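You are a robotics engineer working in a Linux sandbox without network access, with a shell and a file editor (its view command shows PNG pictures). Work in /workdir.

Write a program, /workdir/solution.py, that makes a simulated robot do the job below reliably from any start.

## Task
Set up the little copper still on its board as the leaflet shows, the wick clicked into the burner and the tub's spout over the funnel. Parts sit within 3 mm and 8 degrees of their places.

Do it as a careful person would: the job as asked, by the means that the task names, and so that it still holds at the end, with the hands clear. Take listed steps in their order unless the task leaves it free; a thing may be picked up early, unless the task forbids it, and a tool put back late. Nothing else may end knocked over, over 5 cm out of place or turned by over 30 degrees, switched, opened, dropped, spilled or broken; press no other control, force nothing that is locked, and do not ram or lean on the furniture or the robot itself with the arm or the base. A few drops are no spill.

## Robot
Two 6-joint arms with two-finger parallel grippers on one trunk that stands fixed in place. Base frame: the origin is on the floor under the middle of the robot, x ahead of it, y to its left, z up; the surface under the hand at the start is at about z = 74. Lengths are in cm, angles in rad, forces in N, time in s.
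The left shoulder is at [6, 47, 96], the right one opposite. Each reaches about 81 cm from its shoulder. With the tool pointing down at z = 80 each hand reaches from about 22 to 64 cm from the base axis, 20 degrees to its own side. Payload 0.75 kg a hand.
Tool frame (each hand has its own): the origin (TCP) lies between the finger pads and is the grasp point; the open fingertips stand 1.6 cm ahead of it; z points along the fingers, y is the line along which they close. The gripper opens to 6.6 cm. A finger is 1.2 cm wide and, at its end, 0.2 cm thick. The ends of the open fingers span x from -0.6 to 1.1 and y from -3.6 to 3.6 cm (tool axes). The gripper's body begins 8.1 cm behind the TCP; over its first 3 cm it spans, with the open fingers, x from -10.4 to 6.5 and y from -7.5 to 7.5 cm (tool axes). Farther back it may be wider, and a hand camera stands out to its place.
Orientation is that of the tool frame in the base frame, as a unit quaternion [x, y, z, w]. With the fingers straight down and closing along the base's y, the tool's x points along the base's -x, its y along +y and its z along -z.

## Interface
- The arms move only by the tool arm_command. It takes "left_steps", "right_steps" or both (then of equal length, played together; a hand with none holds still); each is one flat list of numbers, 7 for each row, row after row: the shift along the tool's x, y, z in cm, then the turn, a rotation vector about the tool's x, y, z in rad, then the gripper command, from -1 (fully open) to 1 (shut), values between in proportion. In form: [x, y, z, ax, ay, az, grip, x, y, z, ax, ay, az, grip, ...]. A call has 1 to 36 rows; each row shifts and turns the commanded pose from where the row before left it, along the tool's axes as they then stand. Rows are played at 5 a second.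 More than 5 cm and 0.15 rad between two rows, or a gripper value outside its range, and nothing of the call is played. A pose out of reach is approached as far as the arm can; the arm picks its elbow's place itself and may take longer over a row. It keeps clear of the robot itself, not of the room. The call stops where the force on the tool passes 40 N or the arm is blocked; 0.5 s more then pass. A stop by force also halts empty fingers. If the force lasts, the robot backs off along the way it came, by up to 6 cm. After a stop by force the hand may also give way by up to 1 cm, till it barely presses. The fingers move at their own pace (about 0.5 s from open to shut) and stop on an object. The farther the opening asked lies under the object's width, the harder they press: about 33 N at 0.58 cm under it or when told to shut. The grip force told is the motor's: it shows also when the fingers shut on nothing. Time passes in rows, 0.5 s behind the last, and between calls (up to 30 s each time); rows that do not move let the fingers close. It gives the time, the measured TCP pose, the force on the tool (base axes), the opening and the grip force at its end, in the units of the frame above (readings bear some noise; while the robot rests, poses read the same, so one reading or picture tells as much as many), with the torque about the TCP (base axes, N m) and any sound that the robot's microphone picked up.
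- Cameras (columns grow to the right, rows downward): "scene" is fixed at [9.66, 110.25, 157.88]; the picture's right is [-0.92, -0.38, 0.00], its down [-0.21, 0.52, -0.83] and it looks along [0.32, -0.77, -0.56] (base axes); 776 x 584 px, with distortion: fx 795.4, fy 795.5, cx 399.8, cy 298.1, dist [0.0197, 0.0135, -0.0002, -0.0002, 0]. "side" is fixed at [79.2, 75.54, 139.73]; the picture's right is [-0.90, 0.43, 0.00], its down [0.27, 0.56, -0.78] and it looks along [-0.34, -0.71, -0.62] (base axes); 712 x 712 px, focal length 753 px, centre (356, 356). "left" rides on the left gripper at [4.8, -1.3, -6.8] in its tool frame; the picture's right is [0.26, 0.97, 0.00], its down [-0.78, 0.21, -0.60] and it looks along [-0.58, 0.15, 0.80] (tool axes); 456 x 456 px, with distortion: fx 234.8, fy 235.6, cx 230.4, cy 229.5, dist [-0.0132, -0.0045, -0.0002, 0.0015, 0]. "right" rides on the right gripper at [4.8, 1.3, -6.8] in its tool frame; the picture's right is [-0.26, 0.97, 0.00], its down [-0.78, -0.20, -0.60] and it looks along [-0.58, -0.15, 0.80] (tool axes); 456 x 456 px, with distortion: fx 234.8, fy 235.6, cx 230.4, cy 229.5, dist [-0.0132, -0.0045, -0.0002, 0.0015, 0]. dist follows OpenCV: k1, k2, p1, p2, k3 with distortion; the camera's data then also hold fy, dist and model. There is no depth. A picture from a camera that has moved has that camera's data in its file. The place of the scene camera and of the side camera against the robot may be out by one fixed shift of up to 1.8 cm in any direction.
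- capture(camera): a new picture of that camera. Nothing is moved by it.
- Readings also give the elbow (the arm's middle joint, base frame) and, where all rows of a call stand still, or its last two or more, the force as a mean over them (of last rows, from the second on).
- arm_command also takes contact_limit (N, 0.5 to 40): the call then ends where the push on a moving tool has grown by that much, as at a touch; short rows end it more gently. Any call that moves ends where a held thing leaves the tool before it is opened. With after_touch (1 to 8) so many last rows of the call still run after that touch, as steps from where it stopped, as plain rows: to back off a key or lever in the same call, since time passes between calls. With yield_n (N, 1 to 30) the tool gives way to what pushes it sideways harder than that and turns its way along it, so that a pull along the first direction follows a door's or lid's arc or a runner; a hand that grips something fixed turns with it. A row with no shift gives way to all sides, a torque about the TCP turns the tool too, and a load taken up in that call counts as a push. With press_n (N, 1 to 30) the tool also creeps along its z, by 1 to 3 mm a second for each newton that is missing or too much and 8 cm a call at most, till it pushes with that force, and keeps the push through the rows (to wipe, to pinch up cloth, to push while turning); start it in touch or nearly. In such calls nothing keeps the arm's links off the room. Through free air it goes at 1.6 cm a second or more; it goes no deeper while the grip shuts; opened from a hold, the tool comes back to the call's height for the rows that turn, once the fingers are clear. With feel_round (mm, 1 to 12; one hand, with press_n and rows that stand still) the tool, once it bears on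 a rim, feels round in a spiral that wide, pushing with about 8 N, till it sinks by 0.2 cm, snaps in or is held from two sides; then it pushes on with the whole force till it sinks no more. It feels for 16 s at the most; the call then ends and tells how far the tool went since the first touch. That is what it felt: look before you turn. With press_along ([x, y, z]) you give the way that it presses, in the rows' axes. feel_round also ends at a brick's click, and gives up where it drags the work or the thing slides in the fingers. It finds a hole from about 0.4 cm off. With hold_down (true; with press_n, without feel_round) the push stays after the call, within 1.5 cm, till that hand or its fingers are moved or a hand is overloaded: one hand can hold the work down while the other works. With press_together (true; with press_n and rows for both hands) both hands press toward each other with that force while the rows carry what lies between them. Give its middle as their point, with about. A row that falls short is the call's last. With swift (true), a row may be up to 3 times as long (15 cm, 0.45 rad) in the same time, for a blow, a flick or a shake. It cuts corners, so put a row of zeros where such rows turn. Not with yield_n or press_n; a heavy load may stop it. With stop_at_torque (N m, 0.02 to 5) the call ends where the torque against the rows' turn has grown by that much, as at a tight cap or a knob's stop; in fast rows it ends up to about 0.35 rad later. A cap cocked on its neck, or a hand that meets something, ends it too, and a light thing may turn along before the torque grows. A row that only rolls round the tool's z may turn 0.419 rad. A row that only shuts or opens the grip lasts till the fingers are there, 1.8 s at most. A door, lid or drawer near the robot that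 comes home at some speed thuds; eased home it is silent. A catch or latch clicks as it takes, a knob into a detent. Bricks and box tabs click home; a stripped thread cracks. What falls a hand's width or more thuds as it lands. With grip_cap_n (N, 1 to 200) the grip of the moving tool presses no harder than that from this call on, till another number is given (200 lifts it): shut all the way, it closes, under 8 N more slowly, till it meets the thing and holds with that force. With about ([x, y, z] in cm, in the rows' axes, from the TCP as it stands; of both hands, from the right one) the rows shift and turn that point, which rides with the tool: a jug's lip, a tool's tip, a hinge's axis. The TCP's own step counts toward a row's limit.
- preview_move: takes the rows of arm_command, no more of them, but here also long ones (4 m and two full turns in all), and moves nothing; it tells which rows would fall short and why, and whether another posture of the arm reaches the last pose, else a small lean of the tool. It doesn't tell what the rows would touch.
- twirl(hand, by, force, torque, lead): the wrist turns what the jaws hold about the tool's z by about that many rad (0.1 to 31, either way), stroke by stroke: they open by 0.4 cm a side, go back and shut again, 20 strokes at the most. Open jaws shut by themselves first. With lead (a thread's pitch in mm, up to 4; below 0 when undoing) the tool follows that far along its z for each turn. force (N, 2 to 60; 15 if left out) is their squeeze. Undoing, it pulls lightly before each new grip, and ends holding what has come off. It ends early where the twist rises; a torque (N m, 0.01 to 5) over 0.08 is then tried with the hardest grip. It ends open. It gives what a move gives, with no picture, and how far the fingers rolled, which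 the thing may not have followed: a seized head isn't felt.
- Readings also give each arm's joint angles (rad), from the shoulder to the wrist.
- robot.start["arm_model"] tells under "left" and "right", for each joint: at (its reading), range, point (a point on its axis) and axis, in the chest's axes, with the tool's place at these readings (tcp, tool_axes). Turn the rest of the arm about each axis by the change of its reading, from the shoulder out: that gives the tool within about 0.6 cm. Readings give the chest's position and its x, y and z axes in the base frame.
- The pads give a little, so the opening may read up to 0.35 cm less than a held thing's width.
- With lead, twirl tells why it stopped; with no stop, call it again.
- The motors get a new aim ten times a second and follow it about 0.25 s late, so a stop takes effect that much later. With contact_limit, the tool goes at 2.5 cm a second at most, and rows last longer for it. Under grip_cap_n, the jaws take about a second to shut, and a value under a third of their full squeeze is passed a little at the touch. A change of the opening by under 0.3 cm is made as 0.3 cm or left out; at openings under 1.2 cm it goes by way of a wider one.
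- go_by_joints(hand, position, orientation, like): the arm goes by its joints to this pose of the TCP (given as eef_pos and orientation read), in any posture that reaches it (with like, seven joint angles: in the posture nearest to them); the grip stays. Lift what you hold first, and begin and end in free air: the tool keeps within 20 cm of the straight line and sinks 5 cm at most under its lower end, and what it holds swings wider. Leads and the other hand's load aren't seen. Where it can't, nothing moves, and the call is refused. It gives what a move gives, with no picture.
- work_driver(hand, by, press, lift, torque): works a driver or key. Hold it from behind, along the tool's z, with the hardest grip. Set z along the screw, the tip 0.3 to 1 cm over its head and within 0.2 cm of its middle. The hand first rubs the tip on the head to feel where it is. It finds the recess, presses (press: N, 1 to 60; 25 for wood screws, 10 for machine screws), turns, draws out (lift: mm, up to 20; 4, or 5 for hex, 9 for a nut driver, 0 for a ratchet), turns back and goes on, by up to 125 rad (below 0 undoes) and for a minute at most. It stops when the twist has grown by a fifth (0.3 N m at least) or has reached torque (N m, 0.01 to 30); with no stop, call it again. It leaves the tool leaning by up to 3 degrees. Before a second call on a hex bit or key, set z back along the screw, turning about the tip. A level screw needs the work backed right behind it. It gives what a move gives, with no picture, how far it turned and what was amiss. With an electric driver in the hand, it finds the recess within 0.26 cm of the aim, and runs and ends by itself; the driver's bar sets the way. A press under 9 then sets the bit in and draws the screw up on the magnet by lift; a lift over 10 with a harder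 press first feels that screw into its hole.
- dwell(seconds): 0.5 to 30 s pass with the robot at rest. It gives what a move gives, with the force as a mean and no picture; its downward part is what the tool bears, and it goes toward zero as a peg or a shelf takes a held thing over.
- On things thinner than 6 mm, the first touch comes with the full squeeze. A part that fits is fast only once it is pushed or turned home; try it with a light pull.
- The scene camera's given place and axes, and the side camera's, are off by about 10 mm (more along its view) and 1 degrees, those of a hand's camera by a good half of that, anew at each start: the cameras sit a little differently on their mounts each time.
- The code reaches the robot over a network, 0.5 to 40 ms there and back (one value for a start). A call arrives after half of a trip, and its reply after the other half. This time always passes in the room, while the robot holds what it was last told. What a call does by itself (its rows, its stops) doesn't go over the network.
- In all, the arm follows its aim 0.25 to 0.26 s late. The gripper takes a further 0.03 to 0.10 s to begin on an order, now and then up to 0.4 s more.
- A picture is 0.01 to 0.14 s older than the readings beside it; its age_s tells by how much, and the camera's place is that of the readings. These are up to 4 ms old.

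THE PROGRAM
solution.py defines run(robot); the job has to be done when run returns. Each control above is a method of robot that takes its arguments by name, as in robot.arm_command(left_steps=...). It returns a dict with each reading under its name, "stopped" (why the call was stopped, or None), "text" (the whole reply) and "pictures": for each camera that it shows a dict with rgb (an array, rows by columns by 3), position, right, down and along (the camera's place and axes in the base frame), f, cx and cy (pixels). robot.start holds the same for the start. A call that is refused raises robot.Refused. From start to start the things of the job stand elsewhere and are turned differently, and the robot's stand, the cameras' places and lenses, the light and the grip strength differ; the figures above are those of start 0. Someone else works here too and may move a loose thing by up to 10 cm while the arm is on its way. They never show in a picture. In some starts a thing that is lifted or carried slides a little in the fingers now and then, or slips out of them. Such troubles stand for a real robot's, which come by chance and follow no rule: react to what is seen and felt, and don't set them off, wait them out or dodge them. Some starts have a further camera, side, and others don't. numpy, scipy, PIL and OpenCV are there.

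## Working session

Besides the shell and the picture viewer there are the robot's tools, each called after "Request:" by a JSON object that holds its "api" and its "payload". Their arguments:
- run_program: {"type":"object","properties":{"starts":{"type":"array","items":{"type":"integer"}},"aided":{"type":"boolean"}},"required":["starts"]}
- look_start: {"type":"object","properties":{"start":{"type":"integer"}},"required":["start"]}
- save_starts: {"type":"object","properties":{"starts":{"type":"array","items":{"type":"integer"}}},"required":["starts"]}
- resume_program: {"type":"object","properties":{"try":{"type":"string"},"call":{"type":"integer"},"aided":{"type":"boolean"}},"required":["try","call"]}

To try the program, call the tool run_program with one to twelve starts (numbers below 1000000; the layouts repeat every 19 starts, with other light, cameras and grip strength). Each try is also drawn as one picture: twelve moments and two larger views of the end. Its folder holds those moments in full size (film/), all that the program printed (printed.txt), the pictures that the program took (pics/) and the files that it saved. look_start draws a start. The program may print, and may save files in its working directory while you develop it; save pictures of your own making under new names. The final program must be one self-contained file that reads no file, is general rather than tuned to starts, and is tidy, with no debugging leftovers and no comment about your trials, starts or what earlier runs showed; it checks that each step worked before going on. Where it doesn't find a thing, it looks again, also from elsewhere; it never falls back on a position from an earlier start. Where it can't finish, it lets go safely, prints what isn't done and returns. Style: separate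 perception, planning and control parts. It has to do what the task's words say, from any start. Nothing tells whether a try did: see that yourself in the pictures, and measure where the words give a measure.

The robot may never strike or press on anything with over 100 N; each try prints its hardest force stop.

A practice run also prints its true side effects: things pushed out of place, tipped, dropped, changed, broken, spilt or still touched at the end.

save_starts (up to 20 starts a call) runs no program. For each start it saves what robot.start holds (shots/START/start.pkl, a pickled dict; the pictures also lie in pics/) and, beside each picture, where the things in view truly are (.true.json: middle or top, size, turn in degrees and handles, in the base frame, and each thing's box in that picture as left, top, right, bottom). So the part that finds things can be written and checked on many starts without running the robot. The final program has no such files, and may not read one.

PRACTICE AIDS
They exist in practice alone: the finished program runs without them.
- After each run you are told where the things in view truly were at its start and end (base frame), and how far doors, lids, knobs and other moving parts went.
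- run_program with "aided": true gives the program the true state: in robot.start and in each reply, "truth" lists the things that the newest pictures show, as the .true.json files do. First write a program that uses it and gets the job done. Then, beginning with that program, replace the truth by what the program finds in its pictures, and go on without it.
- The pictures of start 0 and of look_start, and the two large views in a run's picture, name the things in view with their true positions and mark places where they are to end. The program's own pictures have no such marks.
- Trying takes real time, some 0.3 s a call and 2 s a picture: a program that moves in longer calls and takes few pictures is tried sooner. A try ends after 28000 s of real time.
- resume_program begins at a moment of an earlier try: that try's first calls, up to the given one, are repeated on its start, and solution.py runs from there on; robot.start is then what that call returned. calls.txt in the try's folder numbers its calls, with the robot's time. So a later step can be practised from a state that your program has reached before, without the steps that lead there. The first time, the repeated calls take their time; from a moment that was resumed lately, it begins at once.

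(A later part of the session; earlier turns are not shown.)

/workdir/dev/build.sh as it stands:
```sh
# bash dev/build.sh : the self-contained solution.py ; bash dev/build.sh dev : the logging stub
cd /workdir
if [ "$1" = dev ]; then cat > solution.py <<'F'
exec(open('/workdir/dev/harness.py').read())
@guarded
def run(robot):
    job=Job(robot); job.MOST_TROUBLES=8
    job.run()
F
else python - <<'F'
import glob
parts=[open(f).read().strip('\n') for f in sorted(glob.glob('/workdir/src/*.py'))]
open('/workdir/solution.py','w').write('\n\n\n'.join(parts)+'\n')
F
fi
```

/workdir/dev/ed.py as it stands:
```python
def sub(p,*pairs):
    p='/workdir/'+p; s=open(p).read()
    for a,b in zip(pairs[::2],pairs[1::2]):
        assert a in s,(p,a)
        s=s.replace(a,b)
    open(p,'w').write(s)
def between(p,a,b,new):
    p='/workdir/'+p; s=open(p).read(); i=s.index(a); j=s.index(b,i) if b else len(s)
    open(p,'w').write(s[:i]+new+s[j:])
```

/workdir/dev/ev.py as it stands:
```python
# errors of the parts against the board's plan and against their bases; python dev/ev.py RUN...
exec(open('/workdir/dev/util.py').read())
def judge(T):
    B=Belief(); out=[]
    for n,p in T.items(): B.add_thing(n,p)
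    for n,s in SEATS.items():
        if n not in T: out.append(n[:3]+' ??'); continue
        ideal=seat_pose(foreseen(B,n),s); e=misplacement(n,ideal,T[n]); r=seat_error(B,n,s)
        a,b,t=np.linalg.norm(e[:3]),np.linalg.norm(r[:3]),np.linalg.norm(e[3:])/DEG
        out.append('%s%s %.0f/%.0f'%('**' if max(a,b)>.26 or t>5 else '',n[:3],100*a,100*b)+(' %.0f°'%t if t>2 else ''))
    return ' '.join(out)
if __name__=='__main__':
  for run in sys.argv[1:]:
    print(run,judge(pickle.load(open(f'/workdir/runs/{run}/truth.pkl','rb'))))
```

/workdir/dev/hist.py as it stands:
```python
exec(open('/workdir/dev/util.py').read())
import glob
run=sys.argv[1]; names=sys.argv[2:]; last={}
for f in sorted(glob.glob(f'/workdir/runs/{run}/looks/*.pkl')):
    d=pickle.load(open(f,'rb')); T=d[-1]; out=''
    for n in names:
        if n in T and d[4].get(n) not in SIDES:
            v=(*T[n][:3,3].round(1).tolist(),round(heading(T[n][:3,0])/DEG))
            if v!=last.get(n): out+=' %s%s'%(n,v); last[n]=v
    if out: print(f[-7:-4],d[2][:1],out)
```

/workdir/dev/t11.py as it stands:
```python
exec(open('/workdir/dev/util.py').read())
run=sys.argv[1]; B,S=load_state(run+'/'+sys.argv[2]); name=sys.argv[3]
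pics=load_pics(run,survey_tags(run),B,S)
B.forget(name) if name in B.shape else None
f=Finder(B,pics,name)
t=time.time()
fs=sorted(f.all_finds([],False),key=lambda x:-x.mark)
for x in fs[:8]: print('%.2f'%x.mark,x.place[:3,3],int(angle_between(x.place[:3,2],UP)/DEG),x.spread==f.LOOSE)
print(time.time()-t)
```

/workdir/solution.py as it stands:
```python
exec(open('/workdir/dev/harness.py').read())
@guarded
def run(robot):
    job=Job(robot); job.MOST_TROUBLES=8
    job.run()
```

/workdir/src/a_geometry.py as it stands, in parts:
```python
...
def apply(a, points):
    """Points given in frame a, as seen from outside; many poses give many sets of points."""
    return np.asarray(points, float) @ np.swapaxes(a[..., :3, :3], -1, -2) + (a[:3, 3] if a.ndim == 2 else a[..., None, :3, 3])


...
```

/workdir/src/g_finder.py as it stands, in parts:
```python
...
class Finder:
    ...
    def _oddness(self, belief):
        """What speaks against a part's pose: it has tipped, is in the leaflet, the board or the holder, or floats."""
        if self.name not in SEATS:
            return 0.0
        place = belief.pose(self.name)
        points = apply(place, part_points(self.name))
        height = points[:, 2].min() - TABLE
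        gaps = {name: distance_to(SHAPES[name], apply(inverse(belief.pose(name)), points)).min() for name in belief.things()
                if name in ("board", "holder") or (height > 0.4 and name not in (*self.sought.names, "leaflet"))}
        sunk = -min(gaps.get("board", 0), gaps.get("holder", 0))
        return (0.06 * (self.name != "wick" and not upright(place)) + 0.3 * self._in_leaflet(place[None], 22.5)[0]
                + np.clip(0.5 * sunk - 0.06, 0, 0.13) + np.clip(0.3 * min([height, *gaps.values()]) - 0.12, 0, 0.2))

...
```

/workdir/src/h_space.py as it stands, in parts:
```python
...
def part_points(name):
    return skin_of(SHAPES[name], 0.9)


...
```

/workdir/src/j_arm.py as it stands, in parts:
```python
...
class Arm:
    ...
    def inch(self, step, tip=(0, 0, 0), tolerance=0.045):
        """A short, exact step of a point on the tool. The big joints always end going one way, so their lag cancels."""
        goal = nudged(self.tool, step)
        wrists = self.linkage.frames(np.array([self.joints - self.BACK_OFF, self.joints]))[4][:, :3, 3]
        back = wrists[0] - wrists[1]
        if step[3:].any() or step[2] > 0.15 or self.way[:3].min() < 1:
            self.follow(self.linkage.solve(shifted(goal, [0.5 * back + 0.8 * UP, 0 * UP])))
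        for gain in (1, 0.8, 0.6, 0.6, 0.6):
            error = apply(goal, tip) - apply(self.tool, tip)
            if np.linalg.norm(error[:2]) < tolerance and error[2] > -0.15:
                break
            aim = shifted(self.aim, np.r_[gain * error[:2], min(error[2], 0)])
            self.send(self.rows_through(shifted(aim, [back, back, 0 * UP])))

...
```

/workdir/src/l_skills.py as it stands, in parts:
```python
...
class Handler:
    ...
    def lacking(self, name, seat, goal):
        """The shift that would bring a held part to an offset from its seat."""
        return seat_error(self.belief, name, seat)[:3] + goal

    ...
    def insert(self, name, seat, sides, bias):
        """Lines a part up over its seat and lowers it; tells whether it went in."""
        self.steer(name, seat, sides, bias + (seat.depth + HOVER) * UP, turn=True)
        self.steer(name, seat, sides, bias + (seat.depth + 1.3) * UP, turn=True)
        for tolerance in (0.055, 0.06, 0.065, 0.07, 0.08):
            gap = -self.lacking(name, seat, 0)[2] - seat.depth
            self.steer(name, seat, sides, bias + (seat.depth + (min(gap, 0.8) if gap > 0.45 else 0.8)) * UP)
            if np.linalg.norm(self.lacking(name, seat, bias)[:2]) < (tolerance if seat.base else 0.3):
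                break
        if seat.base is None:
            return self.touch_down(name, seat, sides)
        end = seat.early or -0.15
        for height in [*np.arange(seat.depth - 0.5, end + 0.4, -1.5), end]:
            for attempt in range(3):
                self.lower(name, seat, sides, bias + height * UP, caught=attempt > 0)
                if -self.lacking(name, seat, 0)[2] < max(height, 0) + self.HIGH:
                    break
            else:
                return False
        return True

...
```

```bash
cd /workdir && python - <<'E'
exec(open('dev/ed.py').read())
sub('src/g_finder.py','points = apply(place, part_points(self.name))','points = apply(place, self.sought.spots)')
sub('src/l_skills.py','''                if -self.lacking(name, seat, 0)[2] < max(height, 0) + self.HIGH:''','''                if -self.lacking(name, seat, 0)[2] < max(height, 0) + (0.8 if end < height < seat.depth - 1 else self.HIGH):''')
sub('src/j_arm.py','''            if np.linalg.norm(error[:2]) < tolerance and error[2] > -0.15:''','''            if (np.linalg.norm(error[:2]) < tolerance and error[2] > -0.15) or error[2] > 0.35:''')
E
python dev/t11.py 040_start8 state_72.pkl wick; bash dev/build.sh; wc solution.py; python -c "
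import solution"; awk 'length>130' solution.py | wc -l;  awk 'length>120' solution.py | wc -l
```

```text
0.78 [31.19 20.18 74.45] 63 False
0.72 [31.15 20.21 74.67] 60 True
0.63 [31.86 18.81 74.  ] 0 False
0.56 [64.33 -4.79 75.81] 15 True
0.47 [64.23 -5.95 77.33] 104 True
0.23 [32.1  18.54 74.51] 27 True
0.23 [32.89 17.9  74.  ] 0 False
0.17 [64.52 -4.6  75.75] 21 True
11.558656454086304
  2525  14498 125974 solution.py
0
26
```

Request:
{"api": "run_program", "payload": {"starts": [218,222,223,224]}}

```text
start 218: the program ran to its end; ended at 907 s after 845 calls; force stops 0; side effects: none; picture: runs/041_start218/film.png
truly, at the start (base frame, cm): still board middle [46.2, -3.1, 75.5], turned -96.0 degrees; spirit burner middle [31.5, 48.2, 75.3], turned 91.0 degrees; iron trivet middle [50.2, 50.4, 77.1], turned -179.0 degrees; copper boiler middle [55.1, 26.8, 78.4], turned 10.0 degrees; mash sieve middle [44.2, 39.4, 75.6], turned -94.0 degrees; copper helmet middle [62.8, 43.6, 77.3], turned 32.0 degrees; oak pillar middle [59.3, -14.0, 78.3], turned -24.0 degrees; cooling tub middle [61.7, -33.3, 77.9], turned -11.0 degrees; copper coil middle [28.7, -40.0, 78.2], turned 14.0 degrees; swan neck pipe middle [28.8, -6.0, 79.5], turned -91.0 degrees; dial thermometer middle [29.5, 9.8, 76.5], turned -83.0 degrees; blue flask middle [50.2, -39.4, 76.8], turned -76.0 degrees; small funnel middle [36.0, -24.5, 75.5], turned 24.0 degrees; wick plug middle [29.7, 25.2, 75.0], turned -105.0 degrees; pipe holder middle [28.9, -2.9, 76.5], turned -91.0 degrees
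truly, at the end (base frame, cm): still board middle [46.2, -3.1, 75.5], turned -96.0 degrees; spirit burner middle [47.1, 4.8, 76.7], turned -106.0 degrees; iron trivet middle [47.1, 4.7, 78.5], turned 93.0 degrees; copper boiler middle [47.1, 4.8, 85.4], turned -20.0 degrees; mash sieve middle [47.0, 4.7, 89.9], turned -174.0 degrees; copper helmet middle [47.0, 4.8, 92.3], turned -24.0 degrees; oak pillar middle [45.8, -7.1, 79.6], turned 3.0 degrees; cooling tub middle [45.6, -9.2, 87.1], turned -97.0 degrees; copper coil middle [45.8, -7.0, 88.5], turned 97.0 degrees; swan neck pipe middle [46.4, -1.1, 96.0], turned -96.0 degrees; dial thermometer middle [46.8, 1.2, 100.6], turned -144.0 degrees; blue flask middle [44.9, -14.6, 78.2], turned -39.0 degrees; small funnel middle [45.0, -14.5, 81.4], turned 80.0 degrees; wick plug middle [47.1, 4.8, 78.4], turned -178.0 degrees
Trying again: the left arm stopped: stopped in row 4 (left hand): the held thing left the tool; the commanded pose is now the measured one
The still is set up.

start 222: the program ran to its end; ended at 1148 s after 924 calls; force stops 0; side effects: none; picture: runs/041_start222/film.png
truly, at the start (base frame, cm): still board middle [49.7, 6.0, 75.5], turned -93.0 degrees; spirit burner middle [35.0, 39.4, 75.3], turned -124.0 degrees; iron trivet middle [45.0, 31.9, 77.1], turned -13.0 degrees; copper boiler middle [58.0, 29.3, 78.4], turned -4.0 degrees; mash sieve middle [59.9, 39.0, 75.6], turned -95.0 degrees; copper helmet middle [68.3, 45.3, 77.3], turned 96.0 degrees; oak pillar middle [62.1, -32.9, 78.3], turned 90.0 degrees; cooling tub middle [58.3, -18.9, 77.9], turned -5.0 degrees; copper coil middle [36.2, -33.8, 78.2], turned -142.0 degrees; swan neck pipe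 middle [33.5, 7.0, 79.5], turned -91.0 degrees; dial thermometer middle [66.8, 12.3, 75.7], turned 166.0 degrees; blue flask middle [39.5, -21.7, 76.8], turned -1.0 degrees; small funnel middle [47.0, -36.0, 75.5], turned -65.0 degrees; wick plug middle [35.7, 31.6, 75.0], turned -94.0 degrees; pipe holder middle [33.6, 10.1, 76.5], turned -91.0 degrees
truly, at the end (base frame, cm): still board middle [49.7, 6.0, 75.5], turned -93.0 degrees; spirit burner middle [50.1, 14.0, 76.7], turned 133.0 degrees; iron trivet middle [50.1, 13.8, 78.5], turned -73.0 degrees; copper boiler middle [50.1, 13.8, 85.4], turned -27.0 degrees; mash sieve middle [50.2, 13.8, 89.9], turned -121.0 degrees; copper helmet middle [50.1, 13.9, 92.3], turned 56.0 degrees; oak pillar middle [49.5, 1.9, 79.6], turned 18.0 degrees; cooling tub middle [49.4, -0.2, 87.1], turned -90.0 degrees; copper coil middle [49.3, 2.0, 88.5], turned 149.0 degrees; swan neck pipe middle [49.6, 7.9, 96.0], turned -94.0 degrees; dial thermometer middle [68.0, 17.2, 75.2], turned 166.0 degrees; blue flask middle [49.0, -5.5, 78.2], turned 56.0 degrees; small funnel middle [49.1, -5.4, 81.4], turned 7.0 degrees; wick plug middle [50.1, 14.0, 78.4], turned 151.0 degrees; pipe holder middle [33.3, 10.5, 76.5], turned -91.0 degrees
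Trying again: the thermometer is not where it was believed to be
Trying again: the left arm stopped: stopped in row 1 (right hand): the held thing left the tool; the commanded pose is now the measured one
Trying again: the left arm stopped: stopped in row 10 (left hand): the held thing left the tool; the commanded pose is now the measured one
Trying again: no hand can bring the thermometer to its place
Trying again: no hand can bring the thermometer to its place
Trying again: no hand can bring the thermometer to its place
Trying again: no hand can bring the thermometer to its place
Trying again: no hand can bring the thermometer to its place
Trying again: no hand can bring the thermometer to its place
Trying again: no hand can bring the thermometer to its place
Trying again: no hand can bring the thermometer to its place
Trying again: no hand can bring the thermometer to its place
Trying again: no hand can bring the thermometer to its place
Trying again: no hand can bring the thermometer to its place
Trying again: no hand can bring the thermometer to its place
Trying again: no hand can bring the thermometer to its place
Trying again: no hand can bring the thermometer to its place
Not done: thermometer

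start 223: the program ran to its end; ended at 893 s after 787 calls; force stops 0; side effects: none; picture: runs/041_start223/film.png
truly, at the start (base frame, cm): still board middle [48.0, 10.0, 75.5], turned -90.0 degrees; spirit burner middle [40.8, 46.3, 75.3], turned 31.0 degrees; iron trivet middle [35.2, 33.1, 77.1], turned 153.0 degrees; copper boiler middle [54.6, 40.2, 78.4], turned -173.0 degrees; mash sieve middle [30.9, 44.9, 75.6], turned -76.0 degrees; copper helmet middle [52.9, 57.5, 77.3], turned -133.0 degrees; oak pillar middle [49.4, -13.1, 78.3], turned 63.0 degrees; cooling tub middle [64.0, -18.5, 77.9], turned -120.0 degrees; copper coil middle [33.6, -21.0, 78.2], turned -153.0 degrees; swan neck pipe middle [30.4, 2.7, 79.5], turned -88.0 degrees; dial thermometer middle [34.6, 21.3, 75.7], turned 31.0 degrees; blue flask middle [63.3, -32.3, 76.8], turned 77.0 degrees; small funnel middle [37.6, 9.7, 75.5], turned 96.0 degrees; wick plug middle [58.2, 18.7, 75.0], turned 1.0 degrees; pipe holder middle [30.3, 5.7, 76.5], turned -88.0 degrees; leaflet middle [73.3, 16.5, 87.3], turned -87.0 degrees
truly, at the end (base frame, cm): still board middle [48.0, 10.0, 75.5], turned -90.0 degrees; spirit burner middle [48.0, 17.9, 76.7], turned 51.0 degrees; iron trivet middle [48.0, 17.9, 78.5], turned 121.0 degrees; copper boiler middle [48.1, 18.0, 85.4], turned 149.0 degrees; mash sieve middle [48.0, 17.9, 89.9], turned 173.0 degrees; copper helmet middle [48.1, 18.0, 92.3], turned 162.0 degrees; oak pillar middle [48.0, 6.0, 79.6], turned 110.0 degrees; cooling tub middle [47.8, 3.9, 87.1], turned -93.0 degrees; copper coil middle [47.8, 6.1, 88.5], turned -47.0 degrees; swan neck pipe middle [47.9, 12.0, 96.0], turned -92.0 degrees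; dial thermometer middle [48.0, 14.3, 100.6], turned -60.0 degrees; blue flask middle [47.9, -1.6, 78.2], turned 105.0 degrees; small funnel middle [47.9, -1.6, 81.4], turned 59.0 degrees; wick plug middle [48.0, 17.9, 78.4], turned 78.0 degrees; pipe holder middle [30.2, 5.7, 76.5], turned -91.0 degrees
Trying again: the left arm stopped: stopped in row 9 (left hand): the held thing left the tool; the commanded pose is now the measured one
Trying again: the tub is not where it was believed to be
Trying again: the left arm stopped: stopped in row 5 (left hand): the held thing left the tool; the commanded pose is now the measured one
The still is set up.

start 224: the program ran to its end; ended at 1141 s after 1101 calls; force stops 2, the hardest at 45 N; side effects: none; picture: runs/041_start224/film.png
truly, at the start (base frame, cm): still board middle [46.3, 16.2, 75.5], turned -91.0 degrees; spirit burner middle [38.7, 56.8, 75.3], turned -73.0 degrees; iron trivet middle [44.7, 44.6, 77.1], turned -91.0 degrees; copper boiler middle [57.1, 46.5, 78.4], turned 86.0 degrees; mash sieve middle [34.9, 36.1, 75.6], turned -48.0 degrees; copper helmet middle [54.8, 57.6, 77.3], turned -19.0 degrees; oak pillar middle [47.1, -36.5, 78.3], turned -80.0 degrees; cooling tub middle [52.6, -11.2, 77.9], turned 90.0 degrees; copper coil middle [49.4, -23.4, 78.2], turned -129.0 degrees; swan neck pipe middle [29.0, 10.0, 79.5], turned -97.0 degrees; dial thermometer middle [30.8, 48.9, 75.7], turned -19.0 degrees; blue flask middle [40.1, -19.1, 76.8], turned 132.0 degrees; small funnel middle [62.3, 5.3, 75.5], turned 145.0 degrees; wick plug middle [58.7, 25.1, 75.0], turned -117.0 degrees; pipe holder middle [29.4, 13.0, 76.5], turned -97.0 degrees; leaflet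 middle [78.3, 7.1, 87.3], turned -90.0 degrees
truly, at the end (base frame, cm): still board middle [46.3, 16.2, 75.5], turned -91.0 degrees; spirit burner middle [46.5, 24.1, 76.7], turned 170.0 degrees; iron trivet middle [46.4, 24.1, 78.5], turned -121.0 degrees; copper boiler middle [46.3, 24.1, 85.4], turned 52.0 degrees; mash sieve middle [46.4, 24.0, 89.9], turned -104.0 degrees; copper helmet middle [46.3, 24.0, 92.3], turned -62.0 degrees; oak pillar middle [46.1, 12.2, 79.6], turned 57.0 degrees; cooling tub middle [46.0, 10.0, 87.1], turned -92.0 degrees; copper coil middle [46.1, 12.2, 88.5], turned -12.0 degrees; swan neck pipe middle [46.2, 18.1, 96.0], turned -92.0 degrees; dial thermometer middle [46.3, 20.4, 100.6], turned -155.0 degrees; blue flask middle [46.0, 4.6, 78.2], turned 114.0 degrees; small funnel middle [46.0, 4.6, 81.4], turned 173.0 degrees; wick plug middle [46.5, 24.1, 78.4], turned -130.0 degrees; pipe holder middle [29.2, 13.1, 76.5], turned -96.0 degrees
Trying again: the wick has moved
Trying again: no hand can bring the wick to its place
Trying again: the left arm stopped: stopped in row 2 (left hand): the force on the tool passed its limit at 40 N (the readings are from after the stop); the commanded pose is now the measured one
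Trying again: the left arm stopped: stopped in row 3 (left hand): the force on the tool passed its limit at 45 N (the readings are from after the stop); the commanded pose is now the measured one
Trying again: the sieve is not where it was believed to be
The still is set up.
```

View /workdir/runs/041_start222/film.png

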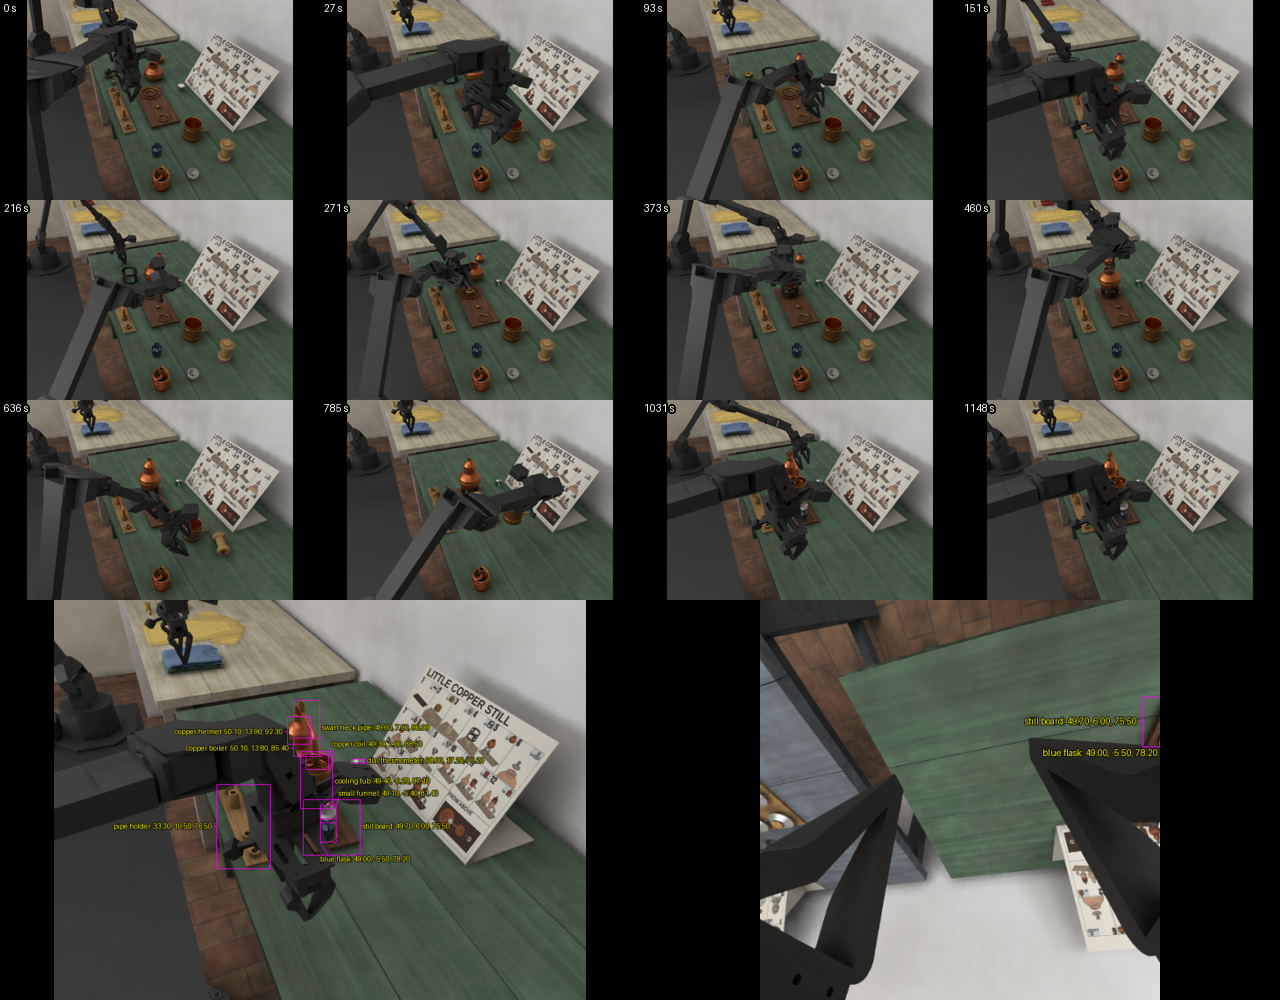

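```bash
cd /workdir && cp solution.py dev/final_041.py; ls runs/041_start222 runs/041_start222/film; tail -150 runs/041_start222/calls.txt | cut -c1-150 | awk 'NR%3==0' | head -60
```

```text
runs/041_start222:
calls.txt
film
film.png
pics
printed.txt
solution.py

runs/041_start222/film:
00_0s.png
01_27s.png
02_93s.png
03_151s.png
04_216s.png
05_271s.png
06_373s.png
07_460s.png
08_636s.png
09_785s.png
10_1031s.png
11_1148s.png
777 854.2 s capture
780 856.6 s capture
783 859.0 s capture
786 860.5 s capture
789 863.9 s capture
792 868.6 s arm_command
795 870.0 s capture
798 872.8 s arm_command
801 875.5 s arm_command
804 879.7 s arm_command
807 882.3 s arm_command
810 887.8 s capture
813 893.2 s capture
816 929.4 s arm_command
819 930.7 s capture
822 933.5 s arm_command
825 937.2 s arm_command
828 941.3 s arm_command
831 945.0 s capture
834 947.9 s arm_command
837 949.2 s arm_command
840 950.6 s arm_command
843 952.9 s capture
846 955.3 s arm_command
849 956.5 s capture
852 958.9 s capture
855 961.4 s arm_command
858 963.1 s arm_command
861 964.6 s arm_command
864 966.1 s arm_command
867 968.8 s arm_command
870 970.0 s arm_command
873 978.0 s capture
876 990.4 s arm_command
879 992.1 s capture
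882 1004.5 s arm_command
885 1015.9 s capture
888 1029.5 s arm_command
891 1031.1 s capture
894 1044.6 s arm_command
897 1055.7 s capture
900 1068.8 s arm_command
903 1070.5 s capture
906 1083.2 s arm_command
909 1094.0 s capture
912 1106.0 s arm_command
915 1107.7 s capture
918 1120.5 s arm_command
921 1132.3 s capture
924 1148.1 s arm_command
```

```bash
cd /workdir && bash dev/build.sh dev && cat solution.py
```

```text
exec(open('/workdir/dev/harness.py').read())
@guarded
def run(robot):
    job=Job(robot); job.MOST_TROUBLES=8
    job.run()
```

Request:
{"api": "run_program", "payload": {"starts": [222,224,227,223], "aided": true}}

```text
start 222: the program ran to its end; ended at 999 s after 803 calls; force stops 0; side effects: none; picture: runs/042_start222/film.png
truly, at the start (base frame, cm): still board middle [49.7, 6.0, 75.5], turned -93.0 degrees; spirit burner middle [35.0, 39.4, 75.3], turned -124.0 degrees; iron trivet middle [45.0, 31.9, 77.1], turned -13.0 degrees; copper boiler middle [58.0, 29.3, 78.4], turned -4.0 degrees; mash sieve middle [59.9, 39.0, 75.6], turned -95.0 degrees; copper helmet middle [68.3, 45.3, 77.3], turned 96.0 degrees; oak pillar middle [62.1, -32.9, 78.3], turned 90.0 degrees; cooling tub middle [58.3, -18.9, 77.9], turned -5.0 degrees; copper coil middle [36.2, -33.8, 78.2], turned -142.0 degrees; swan neck pipe middle [33.5, 7.0, 79.5], turned -91.0 degrees; dial thermometer middle [66.8, 12.3, 75.7], turned 166.0 degrees; blue flask middle [39.5, -21.7, 76.8], turned -1.0 degrees; small funnel middle [47.0, -36.0, 75.5], turned -65.0 degrees; wick plug middle [35.7, 31.6, 75.0], turned -94.0 degrees; pipe holder middle [33.6, 10.1, 76.5], turned -91.0 degrees
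truly, at the end (base frame, cm): still board middle [49.7, 6.0, 75.5], turned -93.0 degrees; spirit burner middle [50.1, 14.0, 76.7], turned 133.0 degrees; iron trivet middle [50.1, 13.9, 78.5], turned -73.0 degrees; copper boiler middle [50.1, 13.9, 85.4], turned -34.0 degrees; mash sieve middle [49.9, 14.0, 89.9], turned -139.0 degrees; copper helmet middle [50.1, 13.8, 92.3], turned 54.0 degrees; oak pillar middle [49.5, 2.0, 79.6], turned 159.0 degrees; cooling tub middle [49.3, -0.1, 87.1], turned -94.0 degrees; copper coil middle [49.6, 2.0, 88.5], turned -27.0 degrees; swan neck pipe middle [49.8, 7.9, 96.0], turned -92.0 degrees; dial thermometer middle [63.3, 19.3, 75.7], turned -109.0 degrees; blue flask middle [49.0, -5.5, 78.2], turned -34.0 degrees; small funnel middle [49.1, -5.4, 81.4], turned -82.0 degrees; wick plug middle [50.1, 14.0, 78.4], turned 92.0 degrees; pipe holder middle [33.5, 10.1, 76.5], turned -91.0 degrees
Trying again: the thermometer is not where it was believed to be
Trying again: no hand can bring the thermometer to its place
Trying again: no hand can bring the thermometer to its place
Trying again: no hand can bring the thermometer to its place
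Trying again: no hand can bring the thermometer to its place
Trying again: no hand can bring the thermometer to its place
Trying again: no hand can bring the thermometer to its place
Trying again: no hand can bring the thermometer to its place
Trying again: no hand can bring the thermometer to its place
Not done: thermometer

start 224: the program ran to its end; ended at 874 s after 811 calls; force stops 0; side effects: none; picture: runs/042_start224/film.png
truly, at the start (base frame, cm): still board middle [46.3, 16.2, 75.5], turned -91.0 degrees; spirit burner middle [38.7, 56.8, 75.3], turned -73.0 degrees; iron trivet middle [44.7, 44.6, 77.1], turned -91.0 degrees; copper boiler middle [57.1, 46.5, 78.4], turned 86.0 degrees; mash sieve middle [34.9, 36.1, 75.6], turned -48.0 degrees; copper helmet middle [54.8, 57.6, 77.3], turned -19.0 degrees; oak pillar middle [47.1, -36.5, 78.3], turned -80.0 degrees; cooling tub middle [52.6, -11.2, 77.9], turned 90.0 degrees; copper coil middle [49.4, -23.4, 78.2], turned -129.0 degrees; swan neck pipe middle [29.0, 10.0, 79.5], turned -97.0 degrees; dial thermometer middle [30.8, 48.9, 75.7], turned -19.0 degrees; blue flask middle [40.1, -19.1, 76.8], turned 132.0 degrees; small funnel middle [62.3, 5.3, 75.5], turned 145.0 degrees; wick plug middle [58.7, 25.1, 75.0], turned -117.0 degrees; pipe holder middle [29.4, 13.0, 76.5], turned -97.0 degrees; leaflet middle [78.3, 7.1, 87.3], turned -90.0 degrees
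truly, at the end (base frame, cm): still board middle [46.3, 16.2, 75.5], turned -91.0 degrees; spirit burner middle [46.3, 24.2, 76.7], turned -179.0 degrees; iron trivet middle [46.4, 24.1, 78.5], turned -132.0 degrees; copper boiler middle [46.3, 24.0, 85.4], turned 51.0 degrees; mash sieve middle [46.3, 23.9, 89.9], turned -118.0 degrees; copper helmet middle [46.4, 23.9, 92.3], turned -59.0 degrees; oak pillar middle [46.2, 12.3, 79.6], turned 57.0 degrees; cooling tub middle [46.1, 10.1, 87.1], turned -93.0 degrees; copper coil middle [46.2, 12.1, 88.5], turned -169.0 degrees; swan neck pipe middle [46.3, 18.0, 96.0], turned -91.0 degrees; dial thermometer middle [46.3, 20.4, 100.6], turned -151.0 degrees; blue flask middle [46.0, 4.6, 78.2], turned 114.0 degrees; small funnel middle [46.0, 4.6, 81.4], turned 174.0 degrees; wick plug middle [46.3, 24.2, 78.4], turned -166.0 degrees; pipe holder middle [29.3, 13.2, 76.5], turned -96.0 degrees
Trying again: the left arm stopped: stopped in row 3 (left hand): the held thing left the tool; the commanded pose is now the measured one
The still is set up.

start 227: the program ran to its end; ended at 854 s after 809 calls; force stops 0; side effects: none; picture: runs/042_start227/film.png
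truly, at the start (base frame, cm): still board middle [50.8, 10.3, 75.5], turned -89.0 degrees; spirit burner middle [32.1, 52.5, 75.3], turned -60.0 degrees; iron trivet middle [30.0, 33.7, 77.1], turned 91.0 degrees; copper boiler middle [54.8, 38.9, 78.4], turned -55.0 degrees; mash sieve middle [41.1, 59.2, 75.6], turned -168.0 degrees; copper helmet middle [66.6, 53.1, 77.3], turned -25.0 degrees; oak pillar middle [39.1, -26.9, 78.3], turned -54.0 degrees; cooling tub middle [59.5, -17.1, 77.9], turned 71.0 degrees; copper coil middle [49.3, -42.8, 78.2], turned 58.0 degrees; swan neck pipe middle [30.8, 4.4, 79.5], turned -86.0 degrees; dial thermometer middle [37.7, 14.1, 75.7], turned -86.0 degrees; blue flask middle [38.5, 0.2, 76.8], turned -118.0 degrees; small funnel middle [42.8, -11.7, 75.5], turned -84.0 degrees; wick plug middle [31.3, 43.9, 75.0], turned 13.0 degrees; pipe holder middle [30.6, 7.5, 76.5], turned -86.0 degrees
truly, at the end (base frame, cm): still board middle [50.8, 10.3, 75.5], turned -89.0 degrees; spirit burner middle [50.5, 18.4, 76.7], turned 166.0 degrees; iron trivet middle [50.6, 18.2, 78.5], turned 141.0 degrees; copper boiler middle [50.6, 18.2, 85.4], turned -88.0 degrees; mash sieve middle [50.5, 18.3, 89.9], turned 84.0 degrees; copper helmet middle [50.6, 18.3, 92.3], turned -65.0 degrees; oak pillar middle [50.8, 6.3, 79.6], turned 48.0 degrees; cooling tub middle [50.9, 4.3, 87.1], turned -90.0 degrees; copper coil middle [50.8, 6.4, 88.5], turned -141.0 degrees; swan neck pipe middle [50.6, 12.4, 96.0], turned -89.0 degrees; dial thermometer middle [50.6, 14.8, 100.6], turned -111.0 degrees; blue flask middle [51.0, -1.1, 78.2], turned -162.0 degrees; small funnel middle [51.1, -1.0, 81.4], turned -38.0 degrees;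 wick plug middle [50.5, 18.4, 78.4], turned 66.0 degrees; pipe holder middle [30.5, 7.6, 76.5], turned -87.0 degrees
The still is set up.

start 223: the program ran to its end; ended at 849 s after 762 calls; force stops 0; side effects: none; picture: runs/042_start223/film.png
truly, at the start (base frame, cm): still board middle [48.0, 10.0, 75.5], turned -90.0 degrees; spirit burner middle [40.8, 46.3, 75.3], turned 31.0 degrees; iron trivet middle [35.2, 33.1, 77.1], turned 153.0 degrees; copper boiler middle [54.6, 40.2, 78.4], turned -173.0 degrees; mash sieve middle [30.9, 44.9, 75.6], turned -76.0 degrees; copper helmet middle [52.9, 57.5, 77.3], turned -133.0 degrees; oak pillar middle [49.4, -13.1, 78.3], turned 63.0 degrees; cooling tub middle [64.0, -18.5, 77.9], turned -120.0 degrees; copper coil middle [33.6, -21.0, 78.2], turned -153.0 degrees; swan neck pipe middle [30.4, 2.7, 79.5], turned -88.0 degrees; dial thermometer middle [34.6, 21.3, 75.7], turned 31.0 degrees; blue flask middle [63.3, -32.3, 76.8], turned 77.0 degrees; small funnel middle [37.6, 9.7, 75.5], turned 96.0 degrees; wick plug middle [58.2, 18.7, 75.0], turned 1.0 degrees; pipe holder middle [30.3, 5.7, 76.5], turned -88.0 degrees; leaflet middle [73.3, 16.5, 87.3], turned -87.0 degrees
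truly, at the end (base frame, cm): still board middle [48.0, 10.0, 75.5], turned -90.0 degrees; spirit burner middle [47.9, 18.0, 76.7], turned -57.0 degrees; iron trivet middle [48.0, 17.9, 78.5], turned 121.0 degrees; copper boiler middle [48.1, 17.9, 85.4], turned 149.0 degrees; mash sieve middle [48.1, 17.9, 89.9], turned 172.0 degrees; copper helmet middle [48.0, 17.9, 92.3], turned 169.0 degrees; oak pillar middle [48.0, 6.0, 79.6], turned 111.0 degrees; cooling tub middle [48.0, 3.8, 87.1], turned -91.0 degrees; copper coil middle [47.9, 6.0, 88.5], turned -40.0 degrees; swan neck pipe middle [47.9, 11.9, 96.0], turned -91.0 degrees; dial thermometer middle [48.0, 14.3, 100.6], turned -23.0 degrees; blue flask middle [47.9, -1.5, 78.2], turned 126.0 degrees; small funnel middle [47.9, -1.5, 81.4], turned 52.0 degrees; wick plug middle [47.9, 18.0, 78.4], turned 68.0 degrees; pipe holder middle [30.2, 5.9, 76.5], turned -91.0 degrees
Trying again: the tub is not where it was believed to be
The still is set up.
```

```bash
cd /workdir && grep -v -E "^ *[0-9.]+ c[0-9]+ +(L[0-9]+|steer|lower|opening|push|park|take_view)" runs/042_start222/log.txt | cut -c1-200 | sed -n '14,200p'; python dev/hist.py 042_start222 thermometer; python dev/ev.py 042_start222 042_start223 042_start224 042_start227
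```

```text
  35.3 c24  found ['wick'] 10 {'wick': (0.93, [35.8, 32.6, 74.4], 63, -97)} 13.4s
  35.3 c24  STATE 24 ['burner']
  35.3 c24  find_again wick
  75.9 c30   found ['wick'] 2 {'wick': (0.88, [35.4, 30.2, 75.0], 89, 85)} 4.7s
  75.9 c30  find_again tub
  96.3 c36   found ['tub'] 2 {'tub': (1.11, [56.2, -18.9, 74.0], 0, -5)} 8.9s
  96.3 c36  pick thermometer col(left [66.67 12.48 77.8 ] lean36 b-27 rise10.5)
 115.8 c42   TROUBLE in pick the thermometer is not where it was believed to be
 115.8 c42  STATE 42 ['burner']
 117.6 c43  find_again thermometer
 127.2 c49   found ['thermometer'] 2 {'thermometer': (0.93, [63.1, 19.2, 77.4], 179, -35)} 8.5s
 127.2 c49  pick burner col(left [35.   39.24 76.59] lean19 b70 rise10.5)
 153.9 c63  place burner seat(board )
 163.8 c69   insert burner seat(board ) ['right', 'left'] [0. 0. 0.]
 174.0 c83   release burner seat(board ) ['right', 'left'] <<run_path>.Site object at 0x7fac95631390>
 180.1 c90    settle burner [ 0.01  0.07  0.    0.08 -0.11 -0.  ]
 180.1 c90  STATE 90 ['burner']
 180.1 c90  settle burner [ 0.01  0.07  0.   -0.   -0.   -0.  ]
 180.1 c90  STATE 90 ['wick']
 180.1 c90  pick wick col(left [35.7  31.51 76.27] lean15 b84 rise10.5)
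 200.1 c104  place wick seat(None [42. 44. 75.])
 202.8 c106   insert wick seat(None [42. 44. 75.]) ['left'] [0. 0. 0.]
 209.5 c116   release wick seat(None [42. 44. 75.]) ['left'] <<run_path>.Site object at 0x7fac9579d1c0>
 215.3 c121    settle wick [-0.12  0.08  0.04  1.21 -2.1  -0.2 ]
 215.3 c121  STATE 121 ['wick']
 215.3 c121  pick wick col(left [44.11 45.07 75.99] lean30 b30 rise10.5)
 235.4 c139  place wick seat(burner )
 245.5 c145   insert wick seat(burner ) ['right', 'left'] [0.01 0.03 0.  ]
 253.9 c158   release wick seat(burner ) ['right', 'left'] <<run_path>.Site object at 0x7fac9579ce60>
 260.1 c165    settle wick [-0.02  0.06 -0.08  0.98 -0.27  0.01]
 260.1 c165  STATE 165 ['wick']
 260.1 c165  settle wick [-0.02  0.06 -0.08  0.   -0.    0.  ]
 260.1 c165  press_wick
 283.8 c186   REPLY arm_command None ['heard: snap']
 286.9 c187  STATE 187 ['trivet']
 288.2 c188  pick trivet col(left [46.11 27.79 80.65] lean20 b16 rise10.5)
 303.4 c202  place trivet seat(board )
 311.3 c208   insert trivet seat(board ) ['right', 'left'] [0. 0. 0.]
 327.8 c229   release trivet seat(board ) ['right', 'left'] <<run_path>.Site object at 0x7fac9579dfd0>
 335.8 c236    settle trivet [-0.    0.04  0.01  0.1  -0.04  0.  ]
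 335.8 c236  STATE 236 ['trivet']
 335.8 c236  settle trivet [-0.    0.04  0.    0.    0.    0.  ]
 335.8 c236  STATE 236 ['boiler']
 335.8 c236  pick boiler col(left [57.93 29.29 83.12] lean19 b-12 rise10.5)
 352.7 c254  place boiler seat(trivet )
 356.0 c260   insert boiler seat(trivet ) ['right', 'left'] [-0.01 -0.01  0.  ]
 372.8 c284   release boiler seat(trivet ) ['right', 'left'] <<run_path>.Site object at 0x7fac9579ce60>
 378.5 c291    settle boiler [ 0.01  0.07 -0.    0.08  0.08  0.  ]
 378.5 c291  STATE 291 ['boiler']
 378.5 c291  settle boiler [ 0.01  0.07 -0.    0.    0.    0.  ]
 378.5 c291  STATE 291 ['sieve']
 378.5 c291  pick sieve col(left [59.93 39.   77.65] lean20 b7 rise10.5)
 392.8 c306  place sieve seat(boiler )
 396.6 c312   insert sieve seat(boiler ) ['right', 'left'] [0.01 0.01 0.  ]
 422.8 c350   release sieve seat(boiler ) ['right', 'left'] <<run_path>.Site object at 0x7fac9579ce60>
 429.2 c357    settle sieve [ 0.11 -0.04 -0.14 -0.13 -0.52 -0.  ]
 429.2 c357  STATE 357 ['sieve']
 429.2 c357  settle sieve [ 0.11 -0.04  0.    0.   -0.    0.  ]
 429.2 c357  STATE 357 ['helmet']
 429.2 c357  pick helmet col(left [68.   45.29 81.18] lean28 b-1 rise10.5)
 444.5 c372  place helmet seat(boiler )
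 448.7 c378   insert helmet seat(boiler ) ['right', 'left'] [ 0.04 -0.01  0.  ]
 476.3 c415   release helmet seat(boiler ) ['right', 'left'] <<run_path>.Site object at 0x7fac9579ce60>
 483.1 c422    settle helmet [ 0.04  0.05 -0.1   0.   -0.26 -0.  ]
 483.1 c422  STATE 422 ['helmet']
 483.1 c422  settle helmet [ 0.04  0.05  0.    0.   -0.   -0.  ]
 483.1 c422  STATE 422 ['flask']
 483.1 c422  pick flask col(right [ 39.47 -22.02  77.84] lean20 b81 rise10.5)
 499.5 c439  place flask seat(board )
 505.4 c445   insert flask seat(board ) ['left', 'right'] [0. 0. 0.]
 517.8 c461   release flask seat(board ) ['left', 'right'] <<run_path>.Site object at 0x7fac9579d490>
 524.3 c468    settle flask [ 0.06 -0.03  0.   -0.04  0.05 -0.  ]
 524.3 c468  STATE 468 ['flask']
 524.3 c468  settle flask [ 0.06 -0.03  0.   -0.   -0.   -0.  ]
 524.3 c468  STATE 468 ['funnel']
 524.3 c468  pick funnel col(right [ 46.99 -36.41  77.64] lean19 b61 rise10.5)
 541.6 c485  place funnel seat(flask )
 545.9 c491   insert funnel seat(flask ) ['left', 'right'] [ 0.05 -0.   -0.  ]
 566.2 c518   release funnel seat(flask ) ['left', 'right'] <<run_path>.Site object at 0x7fac9579d490>
 572.6 c525    settle funnel [ 0.08 -0.    0.04  1.56 -1.42 -0.02]
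 572.6 c525  STATE 525 ['funnel']
 572.6 c525  settle funnel [ 0.08 -0.    0.    0.    0.   -0.  ]
 572.6 c525  STATE 525 ['pillar']
 572.6 c525  pick pillar col(right [ 61.64 -32.99  82.4 ] lean36 b-21 rise10.5)
 592.1 c544  place pillar seat(board )
 604.3 c551   insert pillar seat(board ) ['left', 'right'] [0. 0. 0.]
 629.3 c584   release pillar seat(board ) ['left', 'right'] <<run_path>.Site object at 0x7fac9579f9b0>
 636.4 c591    settle pillar [ 0.01 -0.04 -0.01 -0.06  0.19  0.  ]
 636.4 c591  STATE 591 ['pillar']
 636.4 c591  settle pillar [ 0.01 -0.04  0.    0.    0.    0.  ]
 636.4 c591  STATE 591 ['tub']
 636.4 c591  pick tub col(right [ 53.14 -20.53  81.91] lean44 b114 rise10.5)
 653.2 c608  place tub seat(pillar )
 667.3 c615   insert tub seat(pillar ) ['left', 'right'] [ 0.02 -0.01  0.  ]
 684.7 c641   release tub seat(pillar ) ['left', 'right'] <<run_path>.Site object at 0x7fac9579dfd0>
 691.0 c648    settle tub [ 0.07 -0.06  0.02 -0.07 -0.04 -0.05]
 691.0 c648  STATE 648 ['tub']
 691.0 c648  settle tub [ 0.07 -0.06  0.    0.   -0.   -0.05]
 691.0 c648  STATE 648 ['coil']
 691.0 c648  pick coil col(right [ 36.02 -33.34  82.68] lean43 b-80 rise10.5)
 709.5 c665  place coil seat(tub )
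 716.8 c671   insert coil seat(tub ) ['left', 'right'] [ 0.03 -0.04  0.  ]
 743.5 c709   release coil seat(tub ) ['left', 'right'] <<run_path>.Site object at 0x7fac9579d490>
 750.2 c716    settle coil [-0.02 -0.03  0.04  0.18 -0.74 -0.  ]
 750.2 c716  STATE 716 ['coil']
 750.2 c716  settle coil [-0.02 -0.03  0.    0.   -0.   -0.  ]
 750.2 c716  STATE 716 ['pipe']
 750.2 c716  pick pipe col(left [33.26  9.36 84.32] lean28 b-20 rise9.5)
 774.3 c736  place pipe seat(coil )
 780.3 c742   insert pipe seat(coil ) ['right', 'left'] [-0. -0.  0.]
 797.8 c766   release pipe seat(coil ) ['right', 'left'] <<run_path>.Site object at 0x7fac9579dfd0>
 804.0 c773    settle pipe [ 0.02 -0.06 -0.07  0.05  0.47  0.13]
 804.0 c773  STATE 773 ['pipe']
 804.0 c773  settle pipe [ 0.02 -0.06  0.    0.   -0.    0.13]
 804.0 c773  STATE 773 ['thermometer']
 804.0 c773  STATE 773 ['thermometer']
 804.0 c773  find_again thermometer
 814.9 c778   found ['thermometer'] 2 {'thermometer': (0.91, [63.2, 19.2, 77.4], 178, -73)} 10.0s
 814.9 c778  STATE 778 ['thermometer']
 814.9 c778  find_again thermometer
 830.2 c782   found ['thermometer'] 2 {'thermometer': (0.94, [63.2, 19.3, 77.5], 178, -70)} 10.8s
 830.2 c782  STATE 782 ['thermometer']
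 830.2 c782  find_again thermometer
 863.9 c786   found ['thermometer'] 2 {'thermometer': (0.9, [63.2, 19.2, 77.5], 178, -70)} 9.2s
 863.9 c786  STATE 786 ['thermometer']
 863.9 c786  find_again thermometer
 897.6 c790   found ['thermometer'] 2 {'thermometer': (0.95, [63.3, 19.2, 77.5], 178, -63)} 9.8s
 897.6 c790  STATE 790 ['thermometer']
 897.6 c790  find_again thermometer
 931.2 c794   found ['thermometer'] 2 {'thermometer': (0.9, [63.2, 19.3, 77.5], 178, -70)} 9.9s
 931.2 c794  STATE 794 ['thermometer']
 931.2 c794  find_again thermometer
 965.9 c798   found ['thermometer'] 2 {'thermometer': (0.88, [63.5, 19.1, 77.3], 177, -32)} 10.5s
 965.9 c798  STATE 798 ['thermometer']
 965.9 c798  find_again thermometer
 983.4 c802   found ['thermometer'] 2 {'thermometer': (0.89, [63.2, 19.2, 77.4], 178, -75)} 9.8s
 998.9 c803  END real 1263 cpu 370
001 ['thermometer']  thermometer(66.8, 12.3, 74.0, 166)
003 ['thermometer']  thermometer(64.0, 17.8, 74.0, -113)
004 ['burner']  thermometer(63.3, 19.3, 74.0, -109)
042_start222 bur 2/2 wic 7/7 tri 9/9 boi 9/0 sie 22/22 hel 19/10 fla 10/10 fun 13/17 pil 1/1 tub 5/5 coi 11/15 pip 10/5 **the 2965/2968
042_start223 bur 10/10 wic 12/7 tri 10/10 boi 14/10 sie 14/0 hel 10/10 fla 10/10 fun 14/10 pil 0/0 tub 11/11 coi 10/17 pip 14/7 the 10/6
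042_start224 bur 14/14 wic 16/7 tri 11/11 boi 24/14 **sie 33/10 **hel 30/14 fla 14/14 fun 17/10 pil 10/10 tub 2/10 2° coi 11/10 pip 20/1 the 21/4
042_start227 bur 19/19 wic 20/7 tri 12/12 boi 12/0 sie 16/14 hel 6/10 fla 10/10 fun 24/17 pil 7/7 tub 10/14 coi 12/10 pip 19/11 the 16/4
```

```bash
cd /workdir && sed -n '17,26p' runs/042_start222/log.txt | cut -c1-200; cat dev/see.py; python dev/see.py 042_start222 1 2 3 half=228 n=3 raw=1; ls runs/042_start222/pics | sed -n '20,50p' | tr '\n' ' '
```

```text
  35.3 c24  STATE 24 ['burner']
  35.3 c24  find_again wick
  35.3 c24   park right
  68.6 c25   take_view left [35.83 32.6  74.44] ['wick']
  71.0 c27   park right
  71.0 c27   take_view left [35.83 32.6  74.44] ['wick']
  75.9 c30   found ['wick'] 2 {'wick': (0.88, [35.4, 30.2, 75.0], 89, 85)} 4.7s
  75.9 c30  find_again tub
  75.9 c30   park left
  86.2 c31   take_view right [ 56.24 -18.85  74.  ] ['tub']
# python dev/see.py RUN i j k ... [half=..] [n=..] [raw=1|2]: overlays of looks (belief after the look)
exec(open('/workdir/dev/util.py').read())
def load_look(run,i):
    d=U(open(f'/workdir/runs/{run}/looks/{i:03d}.pkl','rb')).load()
    if len(d)==8: d=(d[0],[(d[1],d[2],d[4])],d[3],*d[5:])
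    D,P,w,val,par,T=d
    B0=Belief(); B0.__dict__=D; B0.shape={n:SHAPES[n] if n in SHAPES else FINGERS[n[1]] for n in D['shape']}; pics=[]
    for side,arms,d in P:
        d['rgb']=cv2.imdecode(d['rgb'],1); p=Picture(side,d); p.arms=arms; pics.append(p)
    B=B0.branch(); B.value,B.parent=val,par
    return B0,B,pics,w,T
if __name__=='__main__':
    o=dict(half=100,n=3,raw=0); o.update({a.split('=')[0]:int(a.split('=')[1]) for a in sys.argv[2:] if '=' in a}); ims=[]
    for raw in ((0,),(1,),(0,1))[o['raw']]:
      for i in [int(a) for a in sys.argv[2:] if '=' not in a]:
        B0,B,pics,w,T=load_look(sys.argv[1],i)
        for p in pics:
            c=None if o['half']>=228 else p.project(B.pose((p.side,'camera')),apply(B.pose(w[0]),part_points(w[0]).mean(0)))
            z=1290/o['n']/2/o['half']
            im=draw(p,None,c,o['half'],z,1.3) if raw else overlay(B,p,centre=c,half=o['half'],zoom=z,gain=1.3,r=10)
            cv2.putText(im,f'{i} {p.side}',(5,18),0,.55,(255,255,255),1); ims.append(im)
    sheet(ims,'/workdir/v/a.png',o['n'])
019_right.png 022_right.json 022_right.png 024_right.json 024_right.png 027_right.json 027_right.png 029_right.json 029_right.png 033_left.json 033_left.png 037_left.json 037_left.png 041_right.json 041_right.png 045_right.json 045_right.png 048_left.json 048_left.png 050_left.json 050_left.png 052_left.json 052_left.png 057_left.json 057_left.png 060_left.json 060_left.png 063_left.json 063_left.png 065_left.json 065_left.png 
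```

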